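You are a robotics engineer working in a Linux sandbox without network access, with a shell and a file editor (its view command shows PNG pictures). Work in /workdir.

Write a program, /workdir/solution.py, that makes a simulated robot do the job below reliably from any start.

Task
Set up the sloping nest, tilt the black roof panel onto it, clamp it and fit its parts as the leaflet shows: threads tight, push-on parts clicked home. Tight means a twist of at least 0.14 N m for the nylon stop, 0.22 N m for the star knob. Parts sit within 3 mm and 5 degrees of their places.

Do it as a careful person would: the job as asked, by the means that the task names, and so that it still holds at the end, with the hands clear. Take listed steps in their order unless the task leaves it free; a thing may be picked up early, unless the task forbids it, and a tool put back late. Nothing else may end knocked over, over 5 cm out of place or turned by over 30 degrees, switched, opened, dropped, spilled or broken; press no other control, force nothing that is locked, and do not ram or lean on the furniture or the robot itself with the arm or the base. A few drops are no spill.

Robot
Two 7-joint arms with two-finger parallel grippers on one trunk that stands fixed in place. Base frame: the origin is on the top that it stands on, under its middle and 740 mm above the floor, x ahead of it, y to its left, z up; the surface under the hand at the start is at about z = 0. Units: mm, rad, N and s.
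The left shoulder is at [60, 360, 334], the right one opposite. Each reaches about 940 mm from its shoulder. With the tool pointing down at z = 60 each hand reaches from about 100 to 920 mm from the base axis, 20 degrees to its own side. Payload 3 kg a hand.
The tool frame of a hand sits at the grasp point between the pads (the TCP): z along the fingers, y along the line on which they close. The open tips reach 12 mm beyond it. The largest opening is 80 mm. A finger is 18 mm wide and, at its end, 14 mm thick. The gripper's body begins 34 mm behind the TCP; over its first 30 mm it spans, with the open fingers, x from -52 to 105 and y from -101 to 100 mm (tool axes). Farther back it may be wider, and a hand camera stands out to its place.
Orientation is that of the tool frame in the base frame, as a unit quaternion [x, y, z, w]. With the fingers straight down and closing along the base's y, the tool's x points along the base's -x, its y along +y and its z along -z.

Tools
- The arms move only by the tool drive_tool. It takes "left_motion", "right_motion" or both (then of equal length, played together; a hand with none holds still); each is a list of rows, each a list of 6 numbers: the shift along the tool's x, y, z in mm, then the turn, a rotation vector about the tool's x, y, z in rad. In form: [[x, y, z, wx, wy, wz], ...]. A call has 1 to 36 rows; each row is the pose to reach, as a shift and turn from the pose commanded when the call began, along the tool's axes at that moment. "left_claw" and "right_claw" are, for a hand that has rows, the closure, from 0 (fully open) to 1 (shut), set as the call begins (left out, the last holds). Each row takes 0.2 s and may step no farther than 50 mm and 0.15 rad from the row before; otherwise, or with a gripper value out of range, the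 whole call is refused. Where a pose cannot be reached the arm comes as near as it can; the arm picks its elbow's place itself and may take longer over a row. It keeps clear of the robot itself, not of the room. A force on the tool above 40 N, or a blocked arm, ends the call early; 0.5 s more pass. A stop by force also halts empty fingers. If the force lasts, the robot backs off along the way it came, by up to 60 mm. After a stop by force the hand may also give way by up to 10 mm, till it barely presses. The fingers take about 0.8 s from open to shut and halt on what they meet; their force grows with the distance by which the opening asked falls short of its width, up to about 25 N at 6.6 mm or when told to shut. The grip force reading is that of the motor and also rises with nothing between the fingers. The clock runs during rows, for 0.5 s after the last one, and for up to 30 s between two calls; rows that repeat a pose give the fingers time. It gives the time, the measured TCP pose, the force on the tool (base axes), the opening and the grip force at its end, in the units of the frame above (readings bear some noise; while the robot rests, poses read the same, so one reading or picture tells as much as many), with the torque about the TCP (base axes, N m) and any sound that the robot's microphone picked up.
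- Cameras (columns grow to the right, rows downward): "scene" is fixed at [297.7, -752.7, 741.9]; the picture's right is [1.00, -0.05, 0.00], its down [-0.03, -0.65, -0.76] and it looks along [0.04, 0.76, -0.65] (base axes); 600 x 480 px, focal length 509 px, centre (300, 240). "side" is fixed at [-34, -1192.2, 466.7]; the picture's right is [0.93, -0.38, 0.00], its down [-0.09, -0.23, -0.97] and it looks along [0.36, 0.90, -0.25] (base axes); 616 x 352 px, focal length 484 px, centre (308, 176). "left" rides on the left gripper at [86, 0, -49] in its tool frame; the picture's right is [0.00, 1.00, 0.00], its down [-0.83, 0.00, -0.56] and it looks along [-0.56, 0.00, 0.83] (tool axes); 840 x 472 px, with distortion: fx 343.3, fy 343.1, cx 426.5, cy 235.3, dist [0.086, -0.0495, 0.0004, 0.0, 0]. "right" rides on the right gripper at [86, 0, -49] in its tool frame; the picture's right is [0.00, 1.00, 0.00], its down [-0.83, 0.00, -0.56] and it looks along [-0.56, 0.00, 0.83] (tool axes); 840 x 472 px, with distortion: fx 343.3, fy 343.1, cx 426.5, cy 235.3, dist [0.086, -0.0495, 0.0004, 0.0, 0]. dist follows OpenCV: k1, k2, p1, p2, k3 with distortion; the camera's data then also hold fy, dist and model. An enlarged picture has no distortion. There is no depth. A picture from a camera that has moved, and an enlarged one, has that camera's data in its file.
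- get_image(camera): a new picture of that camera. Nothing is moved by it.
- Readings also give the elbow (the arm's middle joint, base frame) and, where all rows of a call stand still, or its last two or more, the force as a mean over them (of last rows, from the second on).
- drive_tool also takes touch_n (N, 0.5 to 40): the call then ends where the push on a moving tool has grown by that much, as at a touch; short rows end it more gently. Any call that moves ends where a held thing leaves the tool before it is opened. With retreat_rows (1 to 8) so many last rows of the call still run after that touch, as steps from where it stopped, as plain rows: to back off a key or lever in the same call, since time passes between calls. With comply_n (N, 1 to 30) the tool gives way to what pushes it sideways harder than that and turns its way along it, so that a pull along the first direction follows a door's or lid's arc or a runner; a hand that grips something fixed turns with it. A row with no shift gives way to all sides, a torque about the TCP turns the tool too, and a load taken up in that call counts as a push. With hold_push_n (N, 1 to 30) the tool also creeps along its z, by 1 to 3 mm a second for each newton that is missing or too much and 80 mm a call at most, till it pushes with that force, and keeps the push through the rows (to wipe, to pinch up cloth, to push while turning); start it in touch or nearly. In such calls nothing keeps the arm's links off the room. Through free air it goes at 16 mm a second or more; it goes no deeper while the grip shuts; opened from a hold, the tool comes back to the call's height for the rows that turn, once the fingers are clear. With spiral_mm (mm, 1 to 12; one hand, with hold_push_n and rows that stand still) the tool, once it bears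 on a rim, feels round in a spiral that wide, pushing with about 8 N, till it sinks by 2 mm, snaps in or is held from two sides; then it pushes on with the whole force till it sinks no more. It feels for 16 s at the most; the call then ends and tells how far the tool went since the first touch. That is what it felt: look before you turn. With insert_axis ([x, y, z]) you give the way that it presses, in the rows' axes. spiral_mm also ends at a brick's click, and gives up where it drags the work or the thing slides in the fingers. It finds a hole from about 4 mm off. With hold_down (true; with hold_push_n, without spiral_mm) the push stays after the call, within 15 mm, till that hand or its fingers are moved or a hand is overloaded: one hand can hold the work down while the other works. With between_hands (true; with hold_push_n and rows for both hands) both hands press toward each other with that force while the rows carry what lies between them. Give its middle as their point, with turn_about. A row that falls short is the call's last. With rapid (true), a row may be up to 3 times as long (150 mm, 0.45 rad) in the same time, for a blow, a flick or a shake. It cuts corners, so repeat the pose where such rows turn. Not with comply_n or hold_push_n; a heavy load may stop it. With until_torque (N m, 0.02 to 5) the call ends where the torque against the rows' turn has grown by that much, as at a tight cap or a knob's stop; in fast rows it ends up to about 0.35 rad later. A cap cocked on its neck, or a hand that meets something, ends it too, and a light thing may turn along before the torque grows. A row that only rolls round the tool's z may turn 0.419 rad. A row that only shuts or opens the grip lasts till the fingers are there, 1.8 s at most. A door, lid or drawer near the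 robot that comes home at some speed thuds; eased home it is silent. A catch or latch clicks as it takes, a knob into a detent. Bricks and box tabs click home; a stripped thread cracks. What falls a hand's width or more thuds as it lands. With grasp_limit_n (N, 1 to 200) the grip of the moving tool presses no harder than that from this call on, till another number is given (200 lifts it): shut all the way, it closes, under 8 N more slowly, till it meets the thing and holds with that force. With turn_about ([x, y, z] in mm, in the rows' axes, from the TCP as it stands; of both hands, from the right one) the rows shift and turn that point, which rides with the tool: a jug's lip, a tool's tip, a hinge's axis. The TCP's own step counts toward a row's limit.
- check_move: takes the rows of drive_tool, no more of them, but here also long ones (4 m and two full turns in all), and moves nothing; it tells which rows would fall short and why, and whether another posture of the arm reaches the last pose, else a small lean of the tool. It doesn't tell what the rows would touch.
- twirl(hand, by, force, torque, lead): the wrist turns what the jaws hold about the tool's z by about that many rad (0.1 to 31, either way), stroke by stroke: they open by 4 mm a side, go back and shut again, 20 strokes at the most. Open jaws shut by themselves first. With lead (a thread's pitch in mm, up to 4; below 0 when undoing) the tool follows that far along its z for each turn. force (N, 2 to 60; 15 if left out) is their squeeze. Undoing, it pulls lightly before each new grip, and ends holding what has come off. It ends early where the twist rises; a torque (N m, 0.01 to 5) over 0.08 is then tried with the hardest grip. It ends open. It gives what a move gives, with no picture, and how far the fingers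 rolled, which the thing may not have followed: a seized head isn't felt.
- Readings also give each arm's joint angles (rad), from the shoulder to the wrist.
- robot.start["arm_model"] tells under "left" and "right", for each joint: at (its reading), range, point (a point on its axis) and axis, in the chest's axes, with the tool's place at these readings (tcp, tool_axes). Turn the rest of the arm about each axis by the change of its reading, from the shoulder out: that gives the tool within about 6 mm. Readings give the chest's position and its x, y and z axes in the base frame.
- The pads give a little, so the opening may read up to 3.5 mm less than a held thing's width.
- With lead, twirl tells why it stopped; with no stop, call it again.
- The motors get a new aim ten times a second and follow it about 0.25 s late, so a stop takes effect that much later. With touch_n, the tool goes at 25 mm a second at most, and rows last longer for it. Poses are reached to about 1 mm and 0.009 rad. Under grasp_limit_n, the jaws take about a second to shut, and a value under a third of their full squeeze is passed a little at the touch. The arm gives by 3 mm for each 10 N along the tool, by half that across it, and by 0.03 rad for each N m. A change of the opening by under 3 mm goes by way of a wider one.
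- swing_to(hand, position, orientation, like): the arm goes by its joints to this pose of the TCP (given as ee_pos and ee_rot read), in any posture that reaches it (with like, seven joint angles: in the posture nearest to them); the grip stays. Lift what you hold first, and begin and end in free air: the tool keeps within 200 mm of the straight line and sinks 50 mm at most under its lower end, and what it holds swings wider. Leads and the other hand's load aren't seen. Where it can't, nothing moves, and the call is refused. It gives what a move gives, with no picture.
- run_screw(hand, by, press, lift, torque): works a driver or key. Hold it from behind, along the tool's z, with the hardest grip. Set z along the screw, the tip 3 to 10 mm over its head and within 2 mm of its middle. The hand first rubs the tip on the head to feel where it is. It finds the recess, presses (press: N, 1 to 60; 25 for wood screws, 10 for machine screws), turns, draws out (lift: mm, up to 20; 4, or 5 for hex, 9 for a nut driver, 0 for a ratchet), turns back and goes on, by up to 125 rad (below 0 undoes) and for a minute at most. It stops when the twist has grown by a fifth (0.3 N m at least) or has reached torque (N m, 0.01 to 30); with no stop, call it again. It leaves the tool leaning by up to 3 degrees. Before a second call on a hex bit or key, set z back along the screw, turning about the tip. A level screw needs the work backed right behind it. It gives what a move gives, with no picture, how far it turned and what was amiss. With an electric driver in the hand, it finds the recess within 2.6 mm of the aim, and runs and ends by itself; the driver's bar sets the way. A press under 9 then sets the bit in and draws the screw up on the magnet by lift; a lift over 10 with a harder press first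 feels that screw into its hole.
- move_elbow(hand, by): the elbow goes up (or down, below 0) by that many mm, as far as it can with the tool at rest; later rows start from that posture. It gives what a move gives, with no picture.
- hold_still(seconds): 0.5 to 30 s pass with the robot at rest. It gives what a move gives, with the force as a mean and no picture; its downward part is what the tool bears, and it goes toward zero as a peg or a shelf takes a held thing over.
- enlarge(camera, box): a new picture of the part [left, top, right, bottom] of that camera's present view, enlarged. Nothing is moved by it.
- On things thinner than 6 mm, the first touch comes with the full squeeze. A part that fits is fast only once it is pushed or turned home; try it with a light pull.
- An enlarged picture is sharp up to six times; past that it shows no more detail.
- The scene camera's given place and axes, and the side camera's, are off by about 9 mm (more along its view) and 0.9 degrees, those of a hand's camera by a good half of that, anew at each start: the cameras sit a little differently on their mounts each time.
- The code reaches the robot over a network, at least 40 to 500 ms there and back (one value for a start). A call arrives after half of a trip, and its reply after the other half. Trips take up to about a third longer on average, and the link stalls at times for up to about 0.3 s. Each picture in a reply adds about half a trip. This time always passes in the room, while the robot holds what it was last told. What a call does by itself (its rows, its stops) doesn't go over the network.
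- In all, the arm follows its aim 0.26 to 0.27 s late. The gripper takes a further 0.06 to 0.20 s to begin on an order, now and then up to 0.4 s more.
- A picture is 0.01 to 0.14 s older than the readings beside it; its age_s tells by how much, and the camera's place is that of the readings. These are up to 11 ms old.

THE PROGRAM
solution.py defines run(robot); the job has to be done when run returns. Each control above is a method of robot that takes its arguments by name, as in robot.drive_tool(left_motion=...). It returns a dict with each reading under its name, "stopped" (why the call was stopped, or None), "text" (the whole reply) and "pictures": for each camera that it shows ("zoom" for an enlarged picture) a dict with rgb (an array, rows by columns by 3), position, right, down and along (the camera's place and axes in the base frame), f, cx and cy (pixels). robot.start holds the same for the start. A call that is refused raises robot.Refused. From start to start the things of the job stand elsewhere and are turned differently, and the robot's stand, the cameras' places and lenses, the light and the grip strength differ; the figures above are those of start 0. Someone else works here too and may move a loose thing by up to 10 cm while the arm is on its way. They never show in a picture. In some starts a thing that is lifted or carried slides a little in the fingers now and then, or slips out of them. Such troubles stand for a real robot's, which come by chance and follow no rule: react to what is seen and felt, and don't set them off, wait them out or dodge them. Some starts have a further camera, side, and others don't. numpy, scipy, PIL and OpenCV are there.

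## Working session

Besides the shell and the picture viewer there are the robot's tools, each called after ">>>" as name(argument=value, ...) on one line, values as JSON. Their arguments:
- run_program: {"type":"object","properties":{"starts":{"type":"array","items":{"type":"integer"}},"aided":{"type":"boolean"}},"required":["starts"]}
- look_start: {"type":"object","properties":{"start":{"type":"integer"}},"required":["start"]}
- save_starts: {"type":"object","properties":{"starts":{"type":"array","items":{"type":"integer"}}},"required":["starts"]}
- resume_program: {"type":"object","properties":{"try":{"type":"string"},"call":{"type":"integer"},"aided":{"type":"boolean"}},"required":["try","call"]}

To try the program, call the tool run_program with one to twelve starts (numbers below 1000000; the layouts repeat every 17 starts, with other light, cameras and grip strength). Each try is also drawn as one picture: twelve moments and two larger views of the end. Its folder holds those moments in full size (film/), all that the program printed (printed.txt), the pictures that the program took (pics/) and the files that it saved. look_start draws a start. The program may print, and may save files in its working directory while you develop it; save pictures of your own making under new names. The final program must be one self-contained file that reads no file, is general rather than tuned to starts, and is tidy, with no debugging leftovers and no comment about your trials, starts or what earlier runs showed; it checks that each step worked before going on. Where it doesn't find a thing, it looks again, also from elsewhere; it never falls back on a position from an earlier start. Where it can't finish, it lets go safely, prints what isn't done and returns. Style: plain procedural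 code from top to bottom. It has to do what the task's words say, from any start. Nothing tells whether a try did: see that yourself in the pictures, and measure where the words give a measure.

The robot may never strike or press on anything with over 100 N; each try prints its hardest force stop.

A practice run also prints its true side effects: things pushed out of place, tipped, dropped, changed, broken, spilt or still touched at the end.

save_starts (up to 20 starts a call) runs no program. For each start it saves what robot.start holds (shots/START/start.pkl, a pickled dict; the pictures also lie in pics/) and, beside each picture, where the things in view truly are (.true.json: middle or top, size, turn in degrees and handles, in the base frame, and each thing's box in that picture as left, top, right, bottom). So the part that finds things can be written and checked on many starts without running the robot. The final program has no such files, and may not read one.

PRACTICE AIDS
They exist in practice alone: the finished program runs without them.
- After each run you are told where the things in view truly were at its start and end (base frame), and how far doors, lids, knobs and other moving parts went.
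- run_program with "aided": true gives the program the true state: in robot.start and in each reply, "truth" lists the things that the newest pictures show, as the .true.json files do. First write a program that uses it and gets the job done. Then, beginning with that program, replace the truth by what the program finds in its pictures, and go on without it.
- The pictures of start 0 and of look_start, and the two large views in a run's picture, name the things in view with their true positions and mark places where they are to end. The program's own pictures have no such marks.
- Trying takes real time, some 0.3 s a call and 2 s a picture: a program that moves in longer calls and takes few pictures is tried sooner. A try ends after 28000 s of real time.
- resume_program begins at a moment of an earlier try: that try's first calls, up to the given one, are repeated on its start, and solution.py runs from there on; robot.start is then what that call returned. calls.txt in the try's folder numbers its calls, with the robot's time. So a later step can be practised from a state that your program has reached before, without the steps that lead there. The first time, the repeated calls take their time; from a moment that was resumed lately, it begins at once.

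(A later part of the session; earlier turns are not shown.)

```bash
cd /workdir && ls && wc -l src/*.py && cat mk.sh mkr.sh && cat src/1_head.py src/2_shapes.py
```

```text
__pycache__
dev
mk.sh
mkr.sh
pics
runs
shots
solution.py
src
src_017
src_021
src_023
src_026
src_027
src_030
src_031
start0
v
    65 src/1_head.py
   185 src/2_shapes.py
   352 src/3_motion.py
   279 src/4_vision.py
   241 src/5_parts.py
   310 src/6_grasps.py
   313 src/7_handling.py
    90 src/8_panel.py
    61 src/9_run.py
    67 src/debug.py
     1 src/t_all.py
    46 src/t_stress.py
     8 src/t_survey.py
     6 src/t_x.py
  2024 total
#!/bin/bash
# usage: mk.sh test_file   (dev build)   |  mk.sh final
cd /workdir/src
if [ "$1" = final ]; then cat [0-9]_*.py > ../solution.py; else cat [0-9]_*.py $1 debug.py > ../solution.py; fi
python -m py_compile ../solution.py && python -m pyflakes ../solution.py 2>/dev/null | head
#!/bin/bash
# usage: mkr.sh test_file run picture_number   (dev build that resumes with the job's state at that picture)
cd /workdir && ./mk.sh $1 && python - "$2" "$3" <<'PY'
import sys,pickle,base64,zlib
d=pickle.load(open('runs/%s/p%03d.pkl'%(sys.argv[1],int(sys.argv[2])),'rb'))
j={k:v for k,v in d['job'].items()}
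st=pickle.load(open('shots/0/start.pkl','rb'))
open('solution.py','a').write('''
def restore(robot):
    import base64,zlib
    job.update(pickle.loads(zlib.decompress(base64.b64decode(%r)))); job['robot']=robot; job['heard']=job['heard'] if isinstance(job['heard'],dict) else dict(pop=0,snap=sum('snaps' in KINDS[p['kind']] for p in job['fitted'])); _n[1]=%d
    command('hold_still',seconds=0.5)
'''%(base64.b64encode(zlib.compress(pickle.dumps(j))),d['call']))
print('resume at call',d['call'],d['stack'])
PY
"""Builds the sunroof module in the order of its leaflet.

Everything is located by fitting its known shape to the edges in the hand cameras' pictures.
Poses are 4 x 4 matrices in the base frame; lengths are in mm and angles in degrees unless noted.
"""
from itertools import product

import cv2
import numpy as np
from numpy.linalg import inv, norm
from scipy.optimize import least_squares
from scipy.spatial import KDTree
from scipy.spatial.transform import Rotation

HANDS = ("left", "right")
job = {}  # the robot, its newest readings and what is known about the bench


# ---------------------------------------------------------------- poses

def unit(v):
    return v / np.maximum(norm(v, axis=-1, keepdims=True), 1e-9)


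def frame(axes, origin):
    pose = np.eye(4)
    pose[:3, :3], pose[:3, 3] = axes, origin
    return pose


def shift(x, y, z):
    return frame(np.eye(3), (x, y, z))


def turn(axis, degrees):
    return frame(Rotation.from_euler(axis, degrees, degrees=True).as_matrix(), 0)


def from_row(row):
    """The pose for a shift and a rotation vector (rad)."""
    return frame(Rotation.from_rotvec(row[3:]).as_matrix(), row[:3])


def to_row(pose):
    return np.r_[pose[:3, 3], Rotation.from_matrix(pose[:3, :3]).as_rotvec()]


def moved(pose, points):
    return np.asarray(points, float) @ pose[:3, :3].T + pose[:3, 3]


def apart(a, b):
    """Distance and angle between two poses."""
    row = to_row(inv(a) @ b)
    return norm(row[:3]), np.degrees(norm(row[3:]))


def lean(a, b):
    """Angle between the z axes of two poses."""
    return np.degrees(np.arccos(np.clip(a[:3, 2] @ b[:3, 2], -1, 1)))


DOWN = turn("y", 180)


# ---------------------------------------------------------------- shapes

def solid(rings, spacing=3.0, foot=True, weight=1.0):
    """A convex body through stacked anticlockwise rings: samples on its edges, and its faces."""
    rings = np.array(rings, float)
    onward = np.roll(rings, -1, 1)
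    walls = unit(np.cross(onward[:-1] - rings[:-1], rings[1:] - rings[:-1]))
    lid = np.tile(unit(rings[-1].mean(0) - rings[0].mean(0)), (1, rings.shape[1], 1))
    faces = np.concatenate([-lid, walls, lid])
    first = 0 if foot else 1
    tails = np.concatenate([rings[first:], rings[:-1]]).reshape(-1, 3)
    edges = np.concatenate([onward[first:], rings[1:]]).reshape(-1, 3) - tails
    face_a = np.concatenate([faces[first:-1], walls]).reshape(-1, 3)
    face_b = np.concatenate([faces[first + 1:], np.roll(walls, 1, 1)]).reshape(-1, 3)
    length = norm(edges, axis=1)
    count = np.ceil(length / spacing).astype(int)
    i = np.repeat(np.arange(len(tails)), count)
    share = np.concatenate([(np.arange(n) + 0.5) / n for n in count])[:, None]
    normals = np.concatenate([walls.reshape(-1, 3), -lid[0, :1], lid[0, :1]])
    anchors = np.concatenate([rings[:-1].reshape(-1, 3), rings[0, :1], rings[-1, :1]])
    return dict(point=tails[i] + share * edges[i], way=unit(edges)[i], face_a=face_a[i], face_b=face_b[i],
                weight=weight * (length / count / spacing)[i], corners=rings.reshape(-1, 3),
                normals=normals, offsets=(normals * anchors).sum(1))


def block(x0, x1, y0, y1, z0, z1, **options):
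    (x0, x1), (y0, y1) = sorted((x0, x1)), sorted((y0, y1))
    return solid([[(x0, y0, z), (x1, y0, z), (x1, y1, z), (x0, y1, z)] for z in (z0, z1)], **options)


def lathe(profile, x=0, y=0, sides=24, lobes=0.0, pose=np.eye(4), **options):
    """A turned body from (radius, height) pairs; lobes makes it a six-pointed star."""
    a = np.arange(sides) * 2 * np.pi / sides
    wave = lobes * np.cos(6 * a)
    return solid([moved(pose, np.c_[x + (r + wave) * np.cos(a), y + (r + wave) * np.sin(a), np.full(sides, z)])
                  for r, z in profile], **options)


def circle(radius, z, x=0, y=0):
    """The rim of a hole or inlay, in an upper face or, at z = 0, in the underside."""
    return lathe([(radius, z), (radius, z + 0.1)], x, y, foot=False, pose=np.eye(4) if z else DOWN)


def pin(x, y, radius, z0, z1):
    return lathe([(radius, z0), (radius, z1 - 1.2), (radius - 1, z1)], x, y, 12, foot=False, weight=0.4)


def shape(*solids):
    whole = {key: np.concatenate([s[key] for s in solids]) for key in ("point", "way", "face_a", "face_b", "weight")}
    whole["sharp"] = (whole["face_a"] * whole["face_b"]).sum(1) < 0.8
    whole["cloud"] = whole["point"][np.unique(np.round(whole["point"] / 4), axis=0, return_index=True)[1]]
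    whole["middle"] = (whole["point"].min(0) + whole["point"].max(0)) / 2
    whole["size"] = norm(whole["cloud"] - whole["middle"], axis=1).max()
    whole["inner"] = 0.7 * whole["cloud"] + 0.3 * whole["middle"]
    whole["solids"] = solids
    return whole


def outside(body, points):
    """How far points are outside a convex body; below 0 inside it."""
    return (points @ body["normals"].T - body["offsets"]).max(1)


def nest_shape():
    """x runs up the slope, y to the left and z off the plate, from midway between the pad pins."""
    solids = [block(-133.8, 124.6, -204, 204, -10, 0, spacing=8, foot=False),
              block(-128.2, -111.8, -42.7, 42.7, 0, 0.3, foot=False)]
    for s in (-1, 1):
        for x in (-60, 60):
            solids += [lathe([(11.8, 0), (11.8, 5.3)], x, s * 110, 6, foot=False), pin(x, s * 110, 4, 5.3, 16)]
        solids += [lathe([(12, 0), (12, 5.2)], -117.7, s * 70), pin(-117.7, s * 70, 4, 5.2, 15.5),
                   block(-13.7, 13.7, s * 162, s * 202.6, 0, 35.1),
                   pin(0, s * 176, 4, 35.1, 60.1), pin(0, s * 194, 2.5, 35.1, 43.7)]
    return shape(*solids)


def panel_shape():
    """Axes as the panel lies on the nest, from the middle of its underside."""
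    solids = [block(-105, 105, -160, 160, 0, 4, spacing=8, weight=0),
              block(-89.4, -74.7, -30.4, 30.4, 4, 4.4, foot=False), block(-52, -14, -30, 30, 4, 6, foot=False),
              block(22, 72, -56, 58, 4, 6, foot=False), pin(47, 36, 5, 6, 16.6), pin(47, 16, 2.5, 6, 13.4)]
    for s in (-1, 1):
        solids += [block(-105, 105, s * 152.3, s * 160, 0, 6, spacing=8),
                   block(s * 97.3, s * 105, -152.3, 152.3, 0, 6, spacing=8),
                   block(-90, 90, s * 98.2, s * 100.2, 4, 21, spacing=6, foot=False, weight=0.5),
                   block(-90, 90, s * 119.8, s * 121.8, 4, 21, spacing=6, foot=False, weight=0.5),
                   block(-19, 72, s * 91, s * 95, 4, 9, weight=0),
                   lathe([(9, 4), (9, 6)], -72, s * 66, foot=False),
                   pin(-72, s * 66, 4, 6, 16), pin(-74, s * 110, 3, 6, 16), pin(-33, s * 17, 3, 6, 15)]
    return shape(*solids)


NEST = nest_shape()
NEST_RISE = shift(0, 0, 112.4) @ turn("y", -30)  # from the nest's footprint to its plate
PANEL = panel_shape()
PANEL_LINES = shape(*[block(-x, x, y0, y1, z - 0.1, z, spacing=20, foot=False)  # its outline and rails
                      for x, y0, y1, z in ((105, -160, 160, 6), (90, 98, 122, 21), (90, -122, -98, 21))])
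PANEL_SKIN = np.array(list(product((-95, 0, 95), (-145, -80, 80, 145), [4])))  # where nothing covers its black
PANEL_PLACE = shift(-0.4, 0, 27.6)
BEARER_HEIGHT = 35
BEARERS = shape(*[block(-75, 75, y - 13, y + 13, -BEARER_HEIGHT, 0, spacing=6) for y in (-86, 86)])  # under the panel

# From the nest's footprint: the bench, the wall and uprights behind it, the leaflet on its stand and the nest's foot.
BENCH = block(-2000, 2000, -2000, 2000, -500, 0, spacing=4000)
WALL = block(412, 900, -2000, 2000, 0, 2000, spacing=4000)
UPRIGHTS = shape(*[block(368, 412, s * 603, s * 648, 0, 700, spacing=10) for s in (-1, 1)])
LEAFLET = solid([[(x, y, z) for x, z in ((165, 0), (165, 112), (345, 395), (600, 395), (600, 0))]
                 for y in (-235, 235)], spacing=12)
NEST_FOOT = shape(block(-108, 122, -190, 190, 0, 12, spacing=6), block(90, 100, -165, 165, 0, 150, spacing=6))

# The foot of the robot's post, and the columns of its two arms.
POST = shape(lathe([(48, 0), (48, 40)], spacing=6), block(-60, 60, -28, 28, 88, 112, spacing=6))
TRUNK = [*POST["solids"], *[block(-95, 85, y - 95, y + 95, 0, 25, spacing=20) for y in (-360, 360)],
         *[lathe([(72, 0), (58, 400)], 60, y, 12, spacing=20) for y in (-360, 360)]]

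# Balls (x, y, z, radius) round the post and the columns, which the robot will not enter.
KEPT_FREE = np.array([(4 - 0.31 * z, 0, z, 52 if z < 700 else 120) for z in range(0, 1300, 50)]
                     + [(60, y, z, r) for y in (-360, 360) for z, r in ((30, 99), (85, 99), (135, 99), (230, 72))])
SELF_MARGIN = 14  # how near the robot lets its moving links come to each other

# Tool frame: the gripper's body, wrist and its nose, counterweight, camera and camera boom as x, y and z ranges.
HAND_BODY = [(-20, 20, -102, 102, -108, -34), (-44, 44, -30, 30, -165, -104), (-27, 27, -88, 88, -158, -104),
             (-54, -20, -20, 20, -92, -50), (66, 105, -17, 17, -94, -56), (20, 70, -8, 8, -104, -74)]

ROUND = range(0, 360, 15)
PITCH = 1.25  # of the studs' threads
BENCH_COLOUR = (-52, 25, 0.08, 0.3, 0)

# A part's origin is where its underside meets its place; the fingers close along its x.
#   colour: hue and its spread, least and most saturation (against the nest's grey), least lightness
#   grip: the y at which the fingers hold it, and the heights that they may choose from, best first
#   alike: the turns about z that leave it the same
#   entry: how far above its place it first meets anything
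#   snaps, torque: whether it clicks home, and the twist (N m) that tightens its thread
#   propped: how it can come to rest on two edges instead of on a face
KINDS = {
    "rest pad": dict(
        shape=shape(lathe([(14, 0), (14, 20), (12.2, 22)]), circle(4.6, 0)),
        colour=(-26, 11, 0.35, 3, 0), grip=(0, (16, 24)), alike=ROUND, entry=11, snaps=True),
    "nylon stop": dict(
        shape=shape(lathe([(12, 0), (12, 48.8), (9.2, 52)]), circle(4.6, 0)),
        colour=(-55, 70, 0.02, 0.24, 0.85), grip=(0, (26, 38, 51)), alike=ROUND, entry=11, torque=0.2),
    "clamp bar": dict(
        shape=shape(block(-11, 11, -20, 26, 0, 14), block(-11, 11, -28, -20, 0, 14), circle(4.8, 14),
                    circle(3.3, 14, y=18), circle(5.4, 0), circle(3.9, 0, y=18)),
        colour=(-84, 14, 0.3, 3, 0), grip=(-1, (15, 19)), alike=(0,), entry=26),
    "star knob": dict(
        shape=shape(lathe([(9.2, 0), (9.2, 17)]), circle(6, 29.2), circle(4.6, 0),
                    lathe([(15.9, 17), (15.9, 27.6), (14.4, 29.1)], sides=48, lobes=-1.5)),
        colour=(-3, 12, 0.3, 3, 0), grip=(0, (25, 31)), alike=range(0, 360, 60), entry=12, torque=0.3,
        propped=(turn("y", 69), turn("zy", (30, 64)))),
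    "rail buffer": dict(
        shape=shape(lathe([(8, 0), (8, 32), (6, 34)]), circle(3.6, 0)),
        colour=(-144, 25, 0.3, 3, 0), grip=(0, (30, 36)), alike=ROUND, entry=16, snaps=True),
    "rail slider": dict(
        shape=shape(block(-8, 8, -22, 22, 0, 14.2), block(-6, 6, -11.6, 11.6, 14.2, 36, foot=False)),
        colour=(-55, 70, 0.02, 0.24, 0.85), grip=(0, (31, 38)), alike=(0, 180), entry=16,
        propped=(turn("x", 114),)),
    "drain spout": dict(
        shape=shape(lathe([(9.5, 0), (9.5, 16)]), lathe([(6.2, 16), (6.2, 21)]), lathe([(7.5, 21), (6.1, 27)]),
                    lathe([(7.5, 27), (5.9, 34)]), circle(4.2, 34), circle(4.6, 0)),
        colour=(125, 35, 0.15, 3, 0), grip=(0, (15.5, 20.5)), alike=ROUND, entry=11, snaps=True),
    "motor": dict(
        shape=shape(block(-22, 22, -28, 20, 0, 27.8), lathe([(15.3, 27.8), (15.3, 32.2)]),
                    lathe([(16, 28), (16, 82), (14, 84)], pose=shift(0, 0, 16) @ turn("x", 90), foot=False),
                    lathe([(6, 84), (6, 88)], pose=shift(0, 0, 16) @ turn("x", 90), foot=False),
                    circle(5.6, 0), circle(3.4, 0, y=-20)),
        colour=(0, 180, 0, 0.13, 0), grip=(-16, (17, 27)), alike=(0,), entry=12, snaps=True),
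    "control box": dict(
        shape=shape(block(-17, 17, -28, 28, 0, 22), circle(3.6, 0, y=-17), circle(3.6, 0, y=17),
                    *[block(-13, 13, y - 1, y + 1, 22, 22.6, foot=False, weight=0.3) for y in range(-21, 22, 6)]),
        colour=(-58, 35, 0.08, 0.35, 0), grip=(0, (16, 24)), alike=(0, 180), entry=10, snaps=True),
}

# The leaflet's steps on the nest and on the panel: each part with its place there.
NEST_STEPS = ([("rest pad", shift(x, y, 5.8)) for x in (60, -60) for y in (110, -110)]
              + [("nylon stop", shift(-117.7, y, 5.8)) for y in (70, -70)])
CLAMP_STEPS = ([("clamp bar", turn("z", side) @ shift(0, 176, 35.1)) for side in (0, 180)]
               + [("star knob", shift(0, y, 49.1)) for y in (176, -176)])
PANEL_STEPS = ([("rail buffer", shift(-74, y, 6)) for y in (110, -110)]
               + [("rail slider", shift(-43.4, y, 6) @ turn("z", 90)) for y in (110, -110)]
               + [("drain spout", shift(-72, y, 6)) for y in (66, -66)]
               + [("motor", shift(47, 36, 6)), ("control box", shift(-33, 0, 6))])
```

```bash
cd /workdir && cat src/3_motion.py
```

```text
# ---------------------------------------------------------------- the arms

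def ask(name, **arguments):
    """Runs one of the robot's controls and counts the snaps and pops of push-on parts that were heard meanwhile."""
    reply = getattr(job["robot"], name)(**arguments)
    for line, sound in product(reply["text"].splitlines(), job["heard"]):
        job["heard"][sound] += line.count(sound) if line.startswith("heard") else 0
    return reply


def command(name, **arguments):
    """Runs a control that moves the robot, and keeps its readings."""
    job["readings"] = ask(name, **arguments)
    return job["readings"]


def tool(hand):
    readings = job["readings"]
    return frame(Rotation.from_quat(readings[hand + "_ee_rot"]).as_matrix(), readings[hand + "_ee_pos"])


def joints(hand):
    return np.array(job["readings"][hand + "_joint angles"])


def opening(hand):
    return job["readings"][hand + "_width"]


def other(hand):
    return HANDS[hand == "left"]


def read_arm(start, hand):
    model, chest = start["arm_model"][hand], np.array(start["chest position"])
    axes = Rotation.from_matrix(np.transpose(model["tool_axes"])).as_matrix()
    return dict(at=np.array(model["at"]), low=np.array(model["range"])[:, 0], high=np.array(model["range"])[:, 1],
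                point=chest + model["point"], axis=unit(np.array(model["axis"])),
                tool=frame(axes, chest + model["tcp"]))


def forward(hand, postures):
    """Tool poses, and a point and the axis of every joint, for rows of joint angles."""
    arm = job["arm"][hand]
    postures = np.atleast_2d(postures)
    chain = np.tile(np.eye(4), (len(postures), 1, 1))
    link, points, axes = chain.copy(), [], []
    for point, axis, angles in zip(arm["point"], arm["axis"], (postures - arm["at"]).T):
        points.append(chain[:, :3, :3] @ point + chain[:, :3, 3])
        axes.append(chain[:, :3, :3] @ axis)
        link[:, :3, :3] = Rotation.from_rotvec(np.outer(angles, axis)).as_matrix()
        link[:, :3, 3] = point - link[:, :3, :3] @ point
        chain = chain @ link
    return chain @ arm["tool"], np.stack(points, 1), np.stack(axes, 1)


def solve(hand, goals, seeds):
    """Joint angles for tool poses, and how far (rad) each posture is from a limit; -1 if out of reach."""
    low, high = job["arm"][hand]["low"], job["arm"][hand]["high"]
    goals, seeds, postures = np.array(goals), np.array(seeds, float), np.array(seeds, float)
    for pull in [0.15] * 30 + [0] * 10:
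        poses, points, axes = forward(hand, postures)
        twist = Rotation.from_matrix(goals[:, :3, :3] @ poses[:, :3, :3].transpose(0, 2, 1)).as_rotvec()
        error = np.c_[(goals - poses)[:, :3, 3] / 300, twist]
        effect = np.concatenate([np.cross(axes, poses[:, None, :3, 3] - points) / 300, axes], 2)
        jacobian = effect.transpose(0, 2, 1)
        off_middle = (2 * postures - low - high) / (high - low)
        wish = -pull * (off_middle ** 5 * (1, 1, 1, 1, 1, 1, 0) + (postures - seeds) * (0, 0, 1, 0, 0, 0, 0))[..., None]
        change = effect @ inv(jacobian @ effect + 0.002 * np.eye(6)) @ (error[..., None] - jacobian @ wish) + wish
        postures += change[..., 0] / np.maximum(1, np.abs(change).max(1) / 0.4)
        postures[:, :6] = np.clip(postures[:, :6], low[:6], high[:6])
        postures[:, 6] -= 2 * np.pi * np.round((postures[:, 6] - (low[6] + high[6]) / 2) / (2 * np.pi))
    slack = np.minimum(postures - low, high - postures)
    slack[:, 3] = np.minimum(slack[:, 3], postures[:, 3] - 0.55)  # the elbow is straight before its limit
    return postures, np.where(norm(error, axis=1) < 0.004, slack.min(1), -1)


def postures_for(hand, goals, manner=(0, 0)):
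    """Postures for tool poses and their slack; manner gives the twist (rad) of the upper arm and of the forearm."""
    arm, goals = job["arm"][hand], np.array(goals)
    towards = goals[:, :3, 3] - arm["point"][0]
    shoulder, elbow, wrist = (0.5, 2.7, 0) if abs(manner[1]) > 2 else (0, 2.1, 1.2)
    seeds = np.tile([0, shoulder, manner[0], elbow, manner[1], wrist, 0], (len(goals), 1))
    seeds[:, 0] = np.arctan2(towards[:, 1], towards[:, 0]) * arm["axis"][0, 2] - manner[0]
    return solve(hand, goals, seeds)


def parked(hand, wrists):
    """Resting postures with the forearm out to the side and the shoulder's narrow face to the other wrist."""
    arm = job["arm"][hand]
    towards = np.atleast_2d(wrists)[:, :2] - arm["point"][0, :2]
    facing = np.clip(np.arctan2(towards[:, 1], towards[:, 0]) * arm["axis"][0, 2], -1.1, 1.1)
    facing[norm(towards, axis=1) > 300] = 0.5
    return [0.15, -0.5, -1.4, 1.9, 0, 1.0, -0.8] + np.outer(facing, (1, 0, -1, 0, 0, 0, 0))


# ---------------------------------------------------------------- keeping clear

def wrist_of(poses):
    return poses[..., :3, 3] - 215 * poses[..., :3, 2]


def arm_balls(hand, postures):
    """Balls that cover an arm's moving links: centres and radii. The first six are the shoulder and upper arm."""
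    poses, points, axes = forward(hand, postures)
    shoulder, elbow, wrist = points[:, 1], points[:, 3], points[:, 5]
    balls = [(shoulder + s * axes[:, 1], 58) for s in (-75, 0, 75)]
    balls += [(shoulder + t * (points[:, 2] - shoulder), 60) for t in (0.3, 0.55, 0.8)]
    balls += [(elbow + s * axes[:, 3], 60) for s in (-50, 50)]
    forearm, bulge = unit(wrist - elbow), axes[:, 5] * job["arm"][hand]["axis"][0, 2]
    balls += [(wrist - along * forearm, 62) for along in (300, 230, 160)]
    balls += [(wrist - along * forearm + s * bulge, 50) for along, s in ((80, 70), (0, 80), (0, 40), (0, 0))]
    balls += [(wrist_of(poses) + ahead * poses[:, :3, 2], 46) for ahead in (0, 35, 70)]
    return np.stack([centre for centre, _ in balls], 1), np.array([radius for _, radius in balls])


def finger_boxes(width):
    sections = ((9, 0, 14, -6, 12), (10, 8, 20, -15, -6), (11, 9, 26, -34, -15))
    return [(-x, x, *sorted((s * (width / 2 + y0), s * (width / 2 + y1))), z0, z1)
            for x, y0, y1, z0, z1 in sections for s in (-1, 1)]


def surroundings(ignored=None):
    """What a hand has to keep off: a cloud of points, and the large bodies with their poses."""
    footprint = job["nest"] @ inv(NEST_RISE)
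    slabs = [(BENCH, footprint), (WALL, footprint), (LEAFLET, footprint), (NEST["solids"][0], job["nest"])]
    clouds = [POST["cloud"], moved(job["nest"], NEST["cloud"]),
              *[moved(footprint, body["point"]) for body in (NEST_FOOT, LEAFLET, UPRIGHTS)]]
    if job["panel"] is not None:
        clouds.append(moved(job["bearers"], BEARERS["cloud"]))
        if ignored is not PANEL:
            slabs.append((PANEL["solids"][0], job["panel"]))
            clouds.append(moved(job["panel"], PANEL["cloud"]))
    clouds += [moved(part["pose"], KINDS[part["kind"]]["shape"]["cloud"])
               for part in job["loose"] + job["fitted"] if part is not ignored]
    return np.concatenate(clouds), [(slab, inv(pose)) for slab, pose in slabs]


def box_gaps(boxes, points):
    """Distances from boxes, given as x, y and z ranges, to points; below 0 inside them."""
    boxes = np.array(boxes, float)[:, None]
    beyond = np.maximum(boxes[..., 0::2] - points, points - boxes[..., 1::2])
    return norm(np.maximum(beyond, 0), axis=2) + np.minimum(beyond.max(2), 0)


def gaps_around(boxes, pose, around):
    """The gaps from some boxes, given in the axes of a pose, to the surroundings."""
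    (cloud, slabs), boxes = around, np.array(boxes, float)
    corners = moved(pose, boxes[:, [(x, y, z) for x in (0, 1) for y in (2, 3) for z in (4, 5)]].reshape(-1, 3))
    points = moved(inv(pose), cloud)
    gaps = box_gaps(boxes, points[(np.abs(points - (25, 0, -55)) < (110, 125, 125)).all(1)]).min(1, initial=99)
    for slab, into_slab in slabs:
        gaps = np.minimum(gaps, outside(slab, moved(into_slab, corners)).reshape(-1, 8).min(1))
    return gaps


def hand_gap(pose, width, around, tips=1.0):
    """The least gap from a hand to the surroundings; gaps at the fingertips count tips times."""
    boxes = finger_boxes(width) + HAND_BODY
    gaps = gaps_around(boxes, pose, around)
    to_trunk = box_gaps(boxes, moved(inv(pose), KEPT_FREE[:, :3])) - KEPT_FREE[:, 3]
    return min(tips * gaps[:2].min(), gaps[2:].min(), to_trunk.min())


def arm_gaps(hand, postures, others, around):
    """For each posture, the least gap from the arm to the robot and the surroundings, and from its hand to the arms."""
    centres, radii = arm_balls(hand, postures)
    links = np.broadcast_to(arm_balls(other(hand), others)[0], centres.shape)
    rest = np.concatenate([links, np.tile(KEPT_FREE[:, :3], (len(centres), 1, 1))], 1)
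    rest_radii = np.r_[radii + SELF_MARGIN, KEPT_FREE[:, 3]]
    gaps = (norm(centres[:, 6:, None] - rest[:, None], axis=3) - radii[6:, None] - rest_radii).min((1, 2))
    (cloud, slabs), outer = around, centres[:, 6:].reshape(-1, 3)
    free = [outside(slab, moved(into_slab, outer)) for slab, into_slab in slabs]
    free.append(KDTree(cloud, balanced_tree=False).query(outer, distance_upper_bound=120)[0] - 12)
    gaps = np.minimum(gaps, (np.min(free, 0).reshape(len(centres), -1) - radii[6:]).min(1))
    for i, pose in enumerate(forward(hand, postures)[0]):
        arms = moved(inv(pose), np.concatenate([centres[i, :6], links[i]]))
        to_arms = box_gaps(finger_boxes(60) + HAND_BODY, arms) - np.r_[radii[:6], radii] - SELF_MARGIN
        gaps[i] = min(gaps[i], to_arms.min())
    return gaps


def clearance(hand, postures, around, load=None):
    """For each posture of an arm, the least gap to anything; a load is a box and its pose in the tool's frame."""
    poses = forward(hand, postures)[0]
    gaps = [arm_gaps(hand, postures, joints(other(hand)), around),
            [hand_gap(pose, opening(hand), around) for pose in poses]]
    if load is not None:
        gaps.append([gaps_around([load[0]], pose @ load[1], around)[0] for pose in poses])
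    return np.min(gaps, 0)


def raised(hand, posture, height):
    """A posture with the tool at least at some height, and at a comfortable distance from the shoulder."""
    pose, shoulder = forward(hand, posture)[0][0], job["arm"][hand]["point"][0]
    out = (pose[:3, 3] - shoulder) * (1, 1, 0)
    goal = shift(*unit(out)[:2] * (np.clip(norm(out), 350, 680) - norm(out)), max(0, height - pose[2, 3])) @ pose
    return np.r_[solve(hand, [goal], [posture])[0][0, :6], posture[6]]


def plan_route(hand, goal, load):
    """Postures, if any, that lead an arm to a goal clear of everything; it grows a tree of routes from either end."""
    arm, ends, around = job["arm"][hand], np.array([joints(hand), goal]), surroundings()
    tight = np.minimum(clearance(hand, ends, around, load), 40)
    above = np.array([raised(hand, end, 250 if load else 300) for end in ends])

    def clear(a, b):
        """Near a cramped end less room will do, and the more so the longer the search has lasted."""
        passed = np.linspace(a, b, int(np.abs(a - b).max() / 0.04) + 3)
        away = np.abs(passed[:, None] - ends)[..., :6].max(2)
        wanted = np.minimum(22, (tight - 0.3 * np.abs(tight) - 1 + away * 9000 / (150 + attempt)).min(1))
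        return all((clearance(hand, passed[some], around, load) >= wanted[some]).all()
                   for some in (slice(1, None, 5), slice(None)))

    def nearest(routes, posture):
        return min(routes, key=lambda route: norm((route[-1] - posture) * (1, 1, 1, 1, 0.6, 0.6, 0.4)))

    trees = [[[ends[0]]], [[ends[1]]]]
    for attempt in range(600):
        side = attempt % 2
        aim = above[side] if attempt else ends[0]
        if attempt > 2:
            aim = job["dice"].dirichlet([0.4] * 4) @ np.r_[ends, above]
            aim += job["dice"].normal(size=7) * job["dice"].uniform(0.1, 0.9) * min(1, attempt / 100)
        route = nearest(trees[side], aim)
        step = np.clip(aim, arm["low"] + 0.06, arm["high"] - 0.06) - route[-1]
        route = route + [route[-1] + step / max(1, np.abs(step).max() / (0.4 if attempt > 2 else 2))]
        if clear(*route[-2:]):
            trees[side].append(route)
            onward = nearest(trees[1 - side], route[-1])
            if clear(route[-1], onward[-1]):
                stops, path = [ends[0]], (onward + route[::-1] if side else route + onward[::-1])[1:]
                while path:
                    far = next(i for i in reversed(range(len(path))) if i == 0 or clear(stops[-1], path[i]))
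                    stops, path = stops + [path[far]], path[far + 1:]
                return stops[1:]
    return []


# ---------------------------------------------------------------- moving

def rows_through(hand, path):
    return {hand + "_motion": [to_row(inv(tool(hand)) @ pose).tolist() for pose in path]}


def line_to(hand, goal, pace, grasp=np.eye(4)):
    """Tool poses, about pace mm apart, that take the tool or the thing in its grasp straight to a goal."""
    start = tool(hand) @ inv(grasp)
    row = to_row(inv(start) @ goal)
    count = int(np.clip(np.ceil(max(norm(row[:3]), 330 * norm(row[3:])) / pace), 1, 36))
    return [start @ from_row(row * (i + 1) / count) @ grasp for i in range(count)]


def drive(hand, goal, pace=30, grasp=np.eye(4), **options):
    """Drives the tool or the thing in its grasp straight to a pose; tells whether nothing stopped it."""
    return not command("drive_tool", **rows_through(hand, line_to(hand, goal, pace, grasp)), **options)["stopped"]


def can_reach(hand, goal):
    return "fall short" not in ask("check_move", **rows_through(hand, line_to(hand, goal, 15)))["text"]


def reach(hand, goal, within=0.9, pace=20, **options):
    """Drives to a pose and trims off what error is left; tells whether the tool got there."""
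    for _ in range(4):
        distance, angle = apart(tool(hand), goal)
        if (distance < within and angle < max(0.6, within / 2)) or not drive(hand, goal, pace, **options):
            break
    return apart(tool(hand), goal)[0] < within + 1.5


def stay(hand, rows=1, **options):
    return command("drive_tool", **{hand + "_motion": [[0.0] * 6] * rows}, **options)


def set_fingers(hand, width):
    """Opens or shuts the fingers; a jolt halts them, so the order is then given again."""
    job["shut"][hand] = width == 0
    for _ in range(3):
        if not stay(hand, **{hand + "_claw": float(np.clip(1 - width / 80, 0, 1))})["stopped"]:
            break


def lower(hand):
    """Lowers a hand until what it holds rests on something."""
    drive(hand, shift(0, 0, -tool(hand)[2, 3]) @ tool(hand), 5, touch_n=4)


def tool_at(hand, posture):
    """Whether the tool is where a posture puts it."""
    return np.less(apart(tool(hand), forward(hand, posture)[0][0]), (10, 3)).all()


def swing_once(hand, posture):
    """Moves an arm a short way to a posture, by rows if it cannot swing; tells whether it got there."""
    goal = forward(hand, posture)[0][0]
    try:
        command("swing_to", hand=hand, position=goal[:3, 3].tolist(), like=posture.tolist(),
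                orientation=Rotation.from_matrix(goal[:3, :3]).as_quat().tolist())
    except job["robot"].Refused:
        count = int(np.abs(posture - joints(hand)).sum() / 0.055) + 2
        path = forward(hand, np.linspace(joints(hand), posture, count))[0]
        for first in range(1, count, 36):
            if (apart(tool(hand), path[first - 1])[0] > 8
                    or command("drive_tool", **rows_through(hand, path[first:first + 36]))["stopped"]):
                break
    return tool_at(hand, posture) and np.abs(joints(hand) - posture).max() < 0.4


def swing(hand, posture):
    """Moves an arm evenly in all joints to a posture, in legs that hardly bulge or sag; tells whether it got there."""
    start = joints(hand)
    passed = forward(hand, np.linspace(start, posture, 9))[0][:, :3, 3]
    bulge = norm(passed - np.linspace(passed[0], passed[-1], 9), axis=1).max()
    sag = passed[[0, -1], 2].min() - passed[:, 2].min()
    legs = 1 + int(max(np.abs(posture - start)[:6].max() / 1.3, np.sqrt(bulge / 130), np.sqrt(sag / 25)))
    return all(swing_once(hand, stop) for stop in np.linspace(start, posture, legs + 1)[1:])


def holding(hand):
    """Whether a hand holds something; a grip that has gone slack is shut again first."""
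    if job["shut"].get(hand) and job["readings"][hand + "_grip_force"] < 8:
        set_fingers(hand, 0)
    return opening(hand) > 6 and job["readings"][hand + "_grip_force"] >= 8


def travel(hand, posture, load=None):
    """Takes an arm to a posture, clear of everything; tells whether the tool got there, and with its load."""
    for _ in range(4):
        for stop in plan_route(hand, posture, load):
            if not swing(hand, stop) or (load and not holding(hand)):
                break
        if load and not holding(hand):
            return False
        if tool_at(hand, posture):
            return True
        drive(hand, shift(0, 0, 30) @ tool(hand) @ shift(0, 0, -20), 8, touch_n=10)
    return False


def make_room(hand, pose):
    """Parks the other arm where it is least in the way of this hand at a pose."""
    posture = parked(other(hand), wrist_of(pose))[0]
    if np.abs(joints(other(hand)) - posture).max() > 0.2 and not travel(other(hand), posture):
        raise RuntimeError(f"the {other(hand)} arm could not be moved aside")


def effort(hand, point):
    """How far a point is from a hand and from its shoulder, for choosing between the hands."""
    return 0.3 * norm(tool(hand)[:3, 3] - point) + max(450, norm((job["arm"][hand]["point"][0] - point)[:2]))
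```

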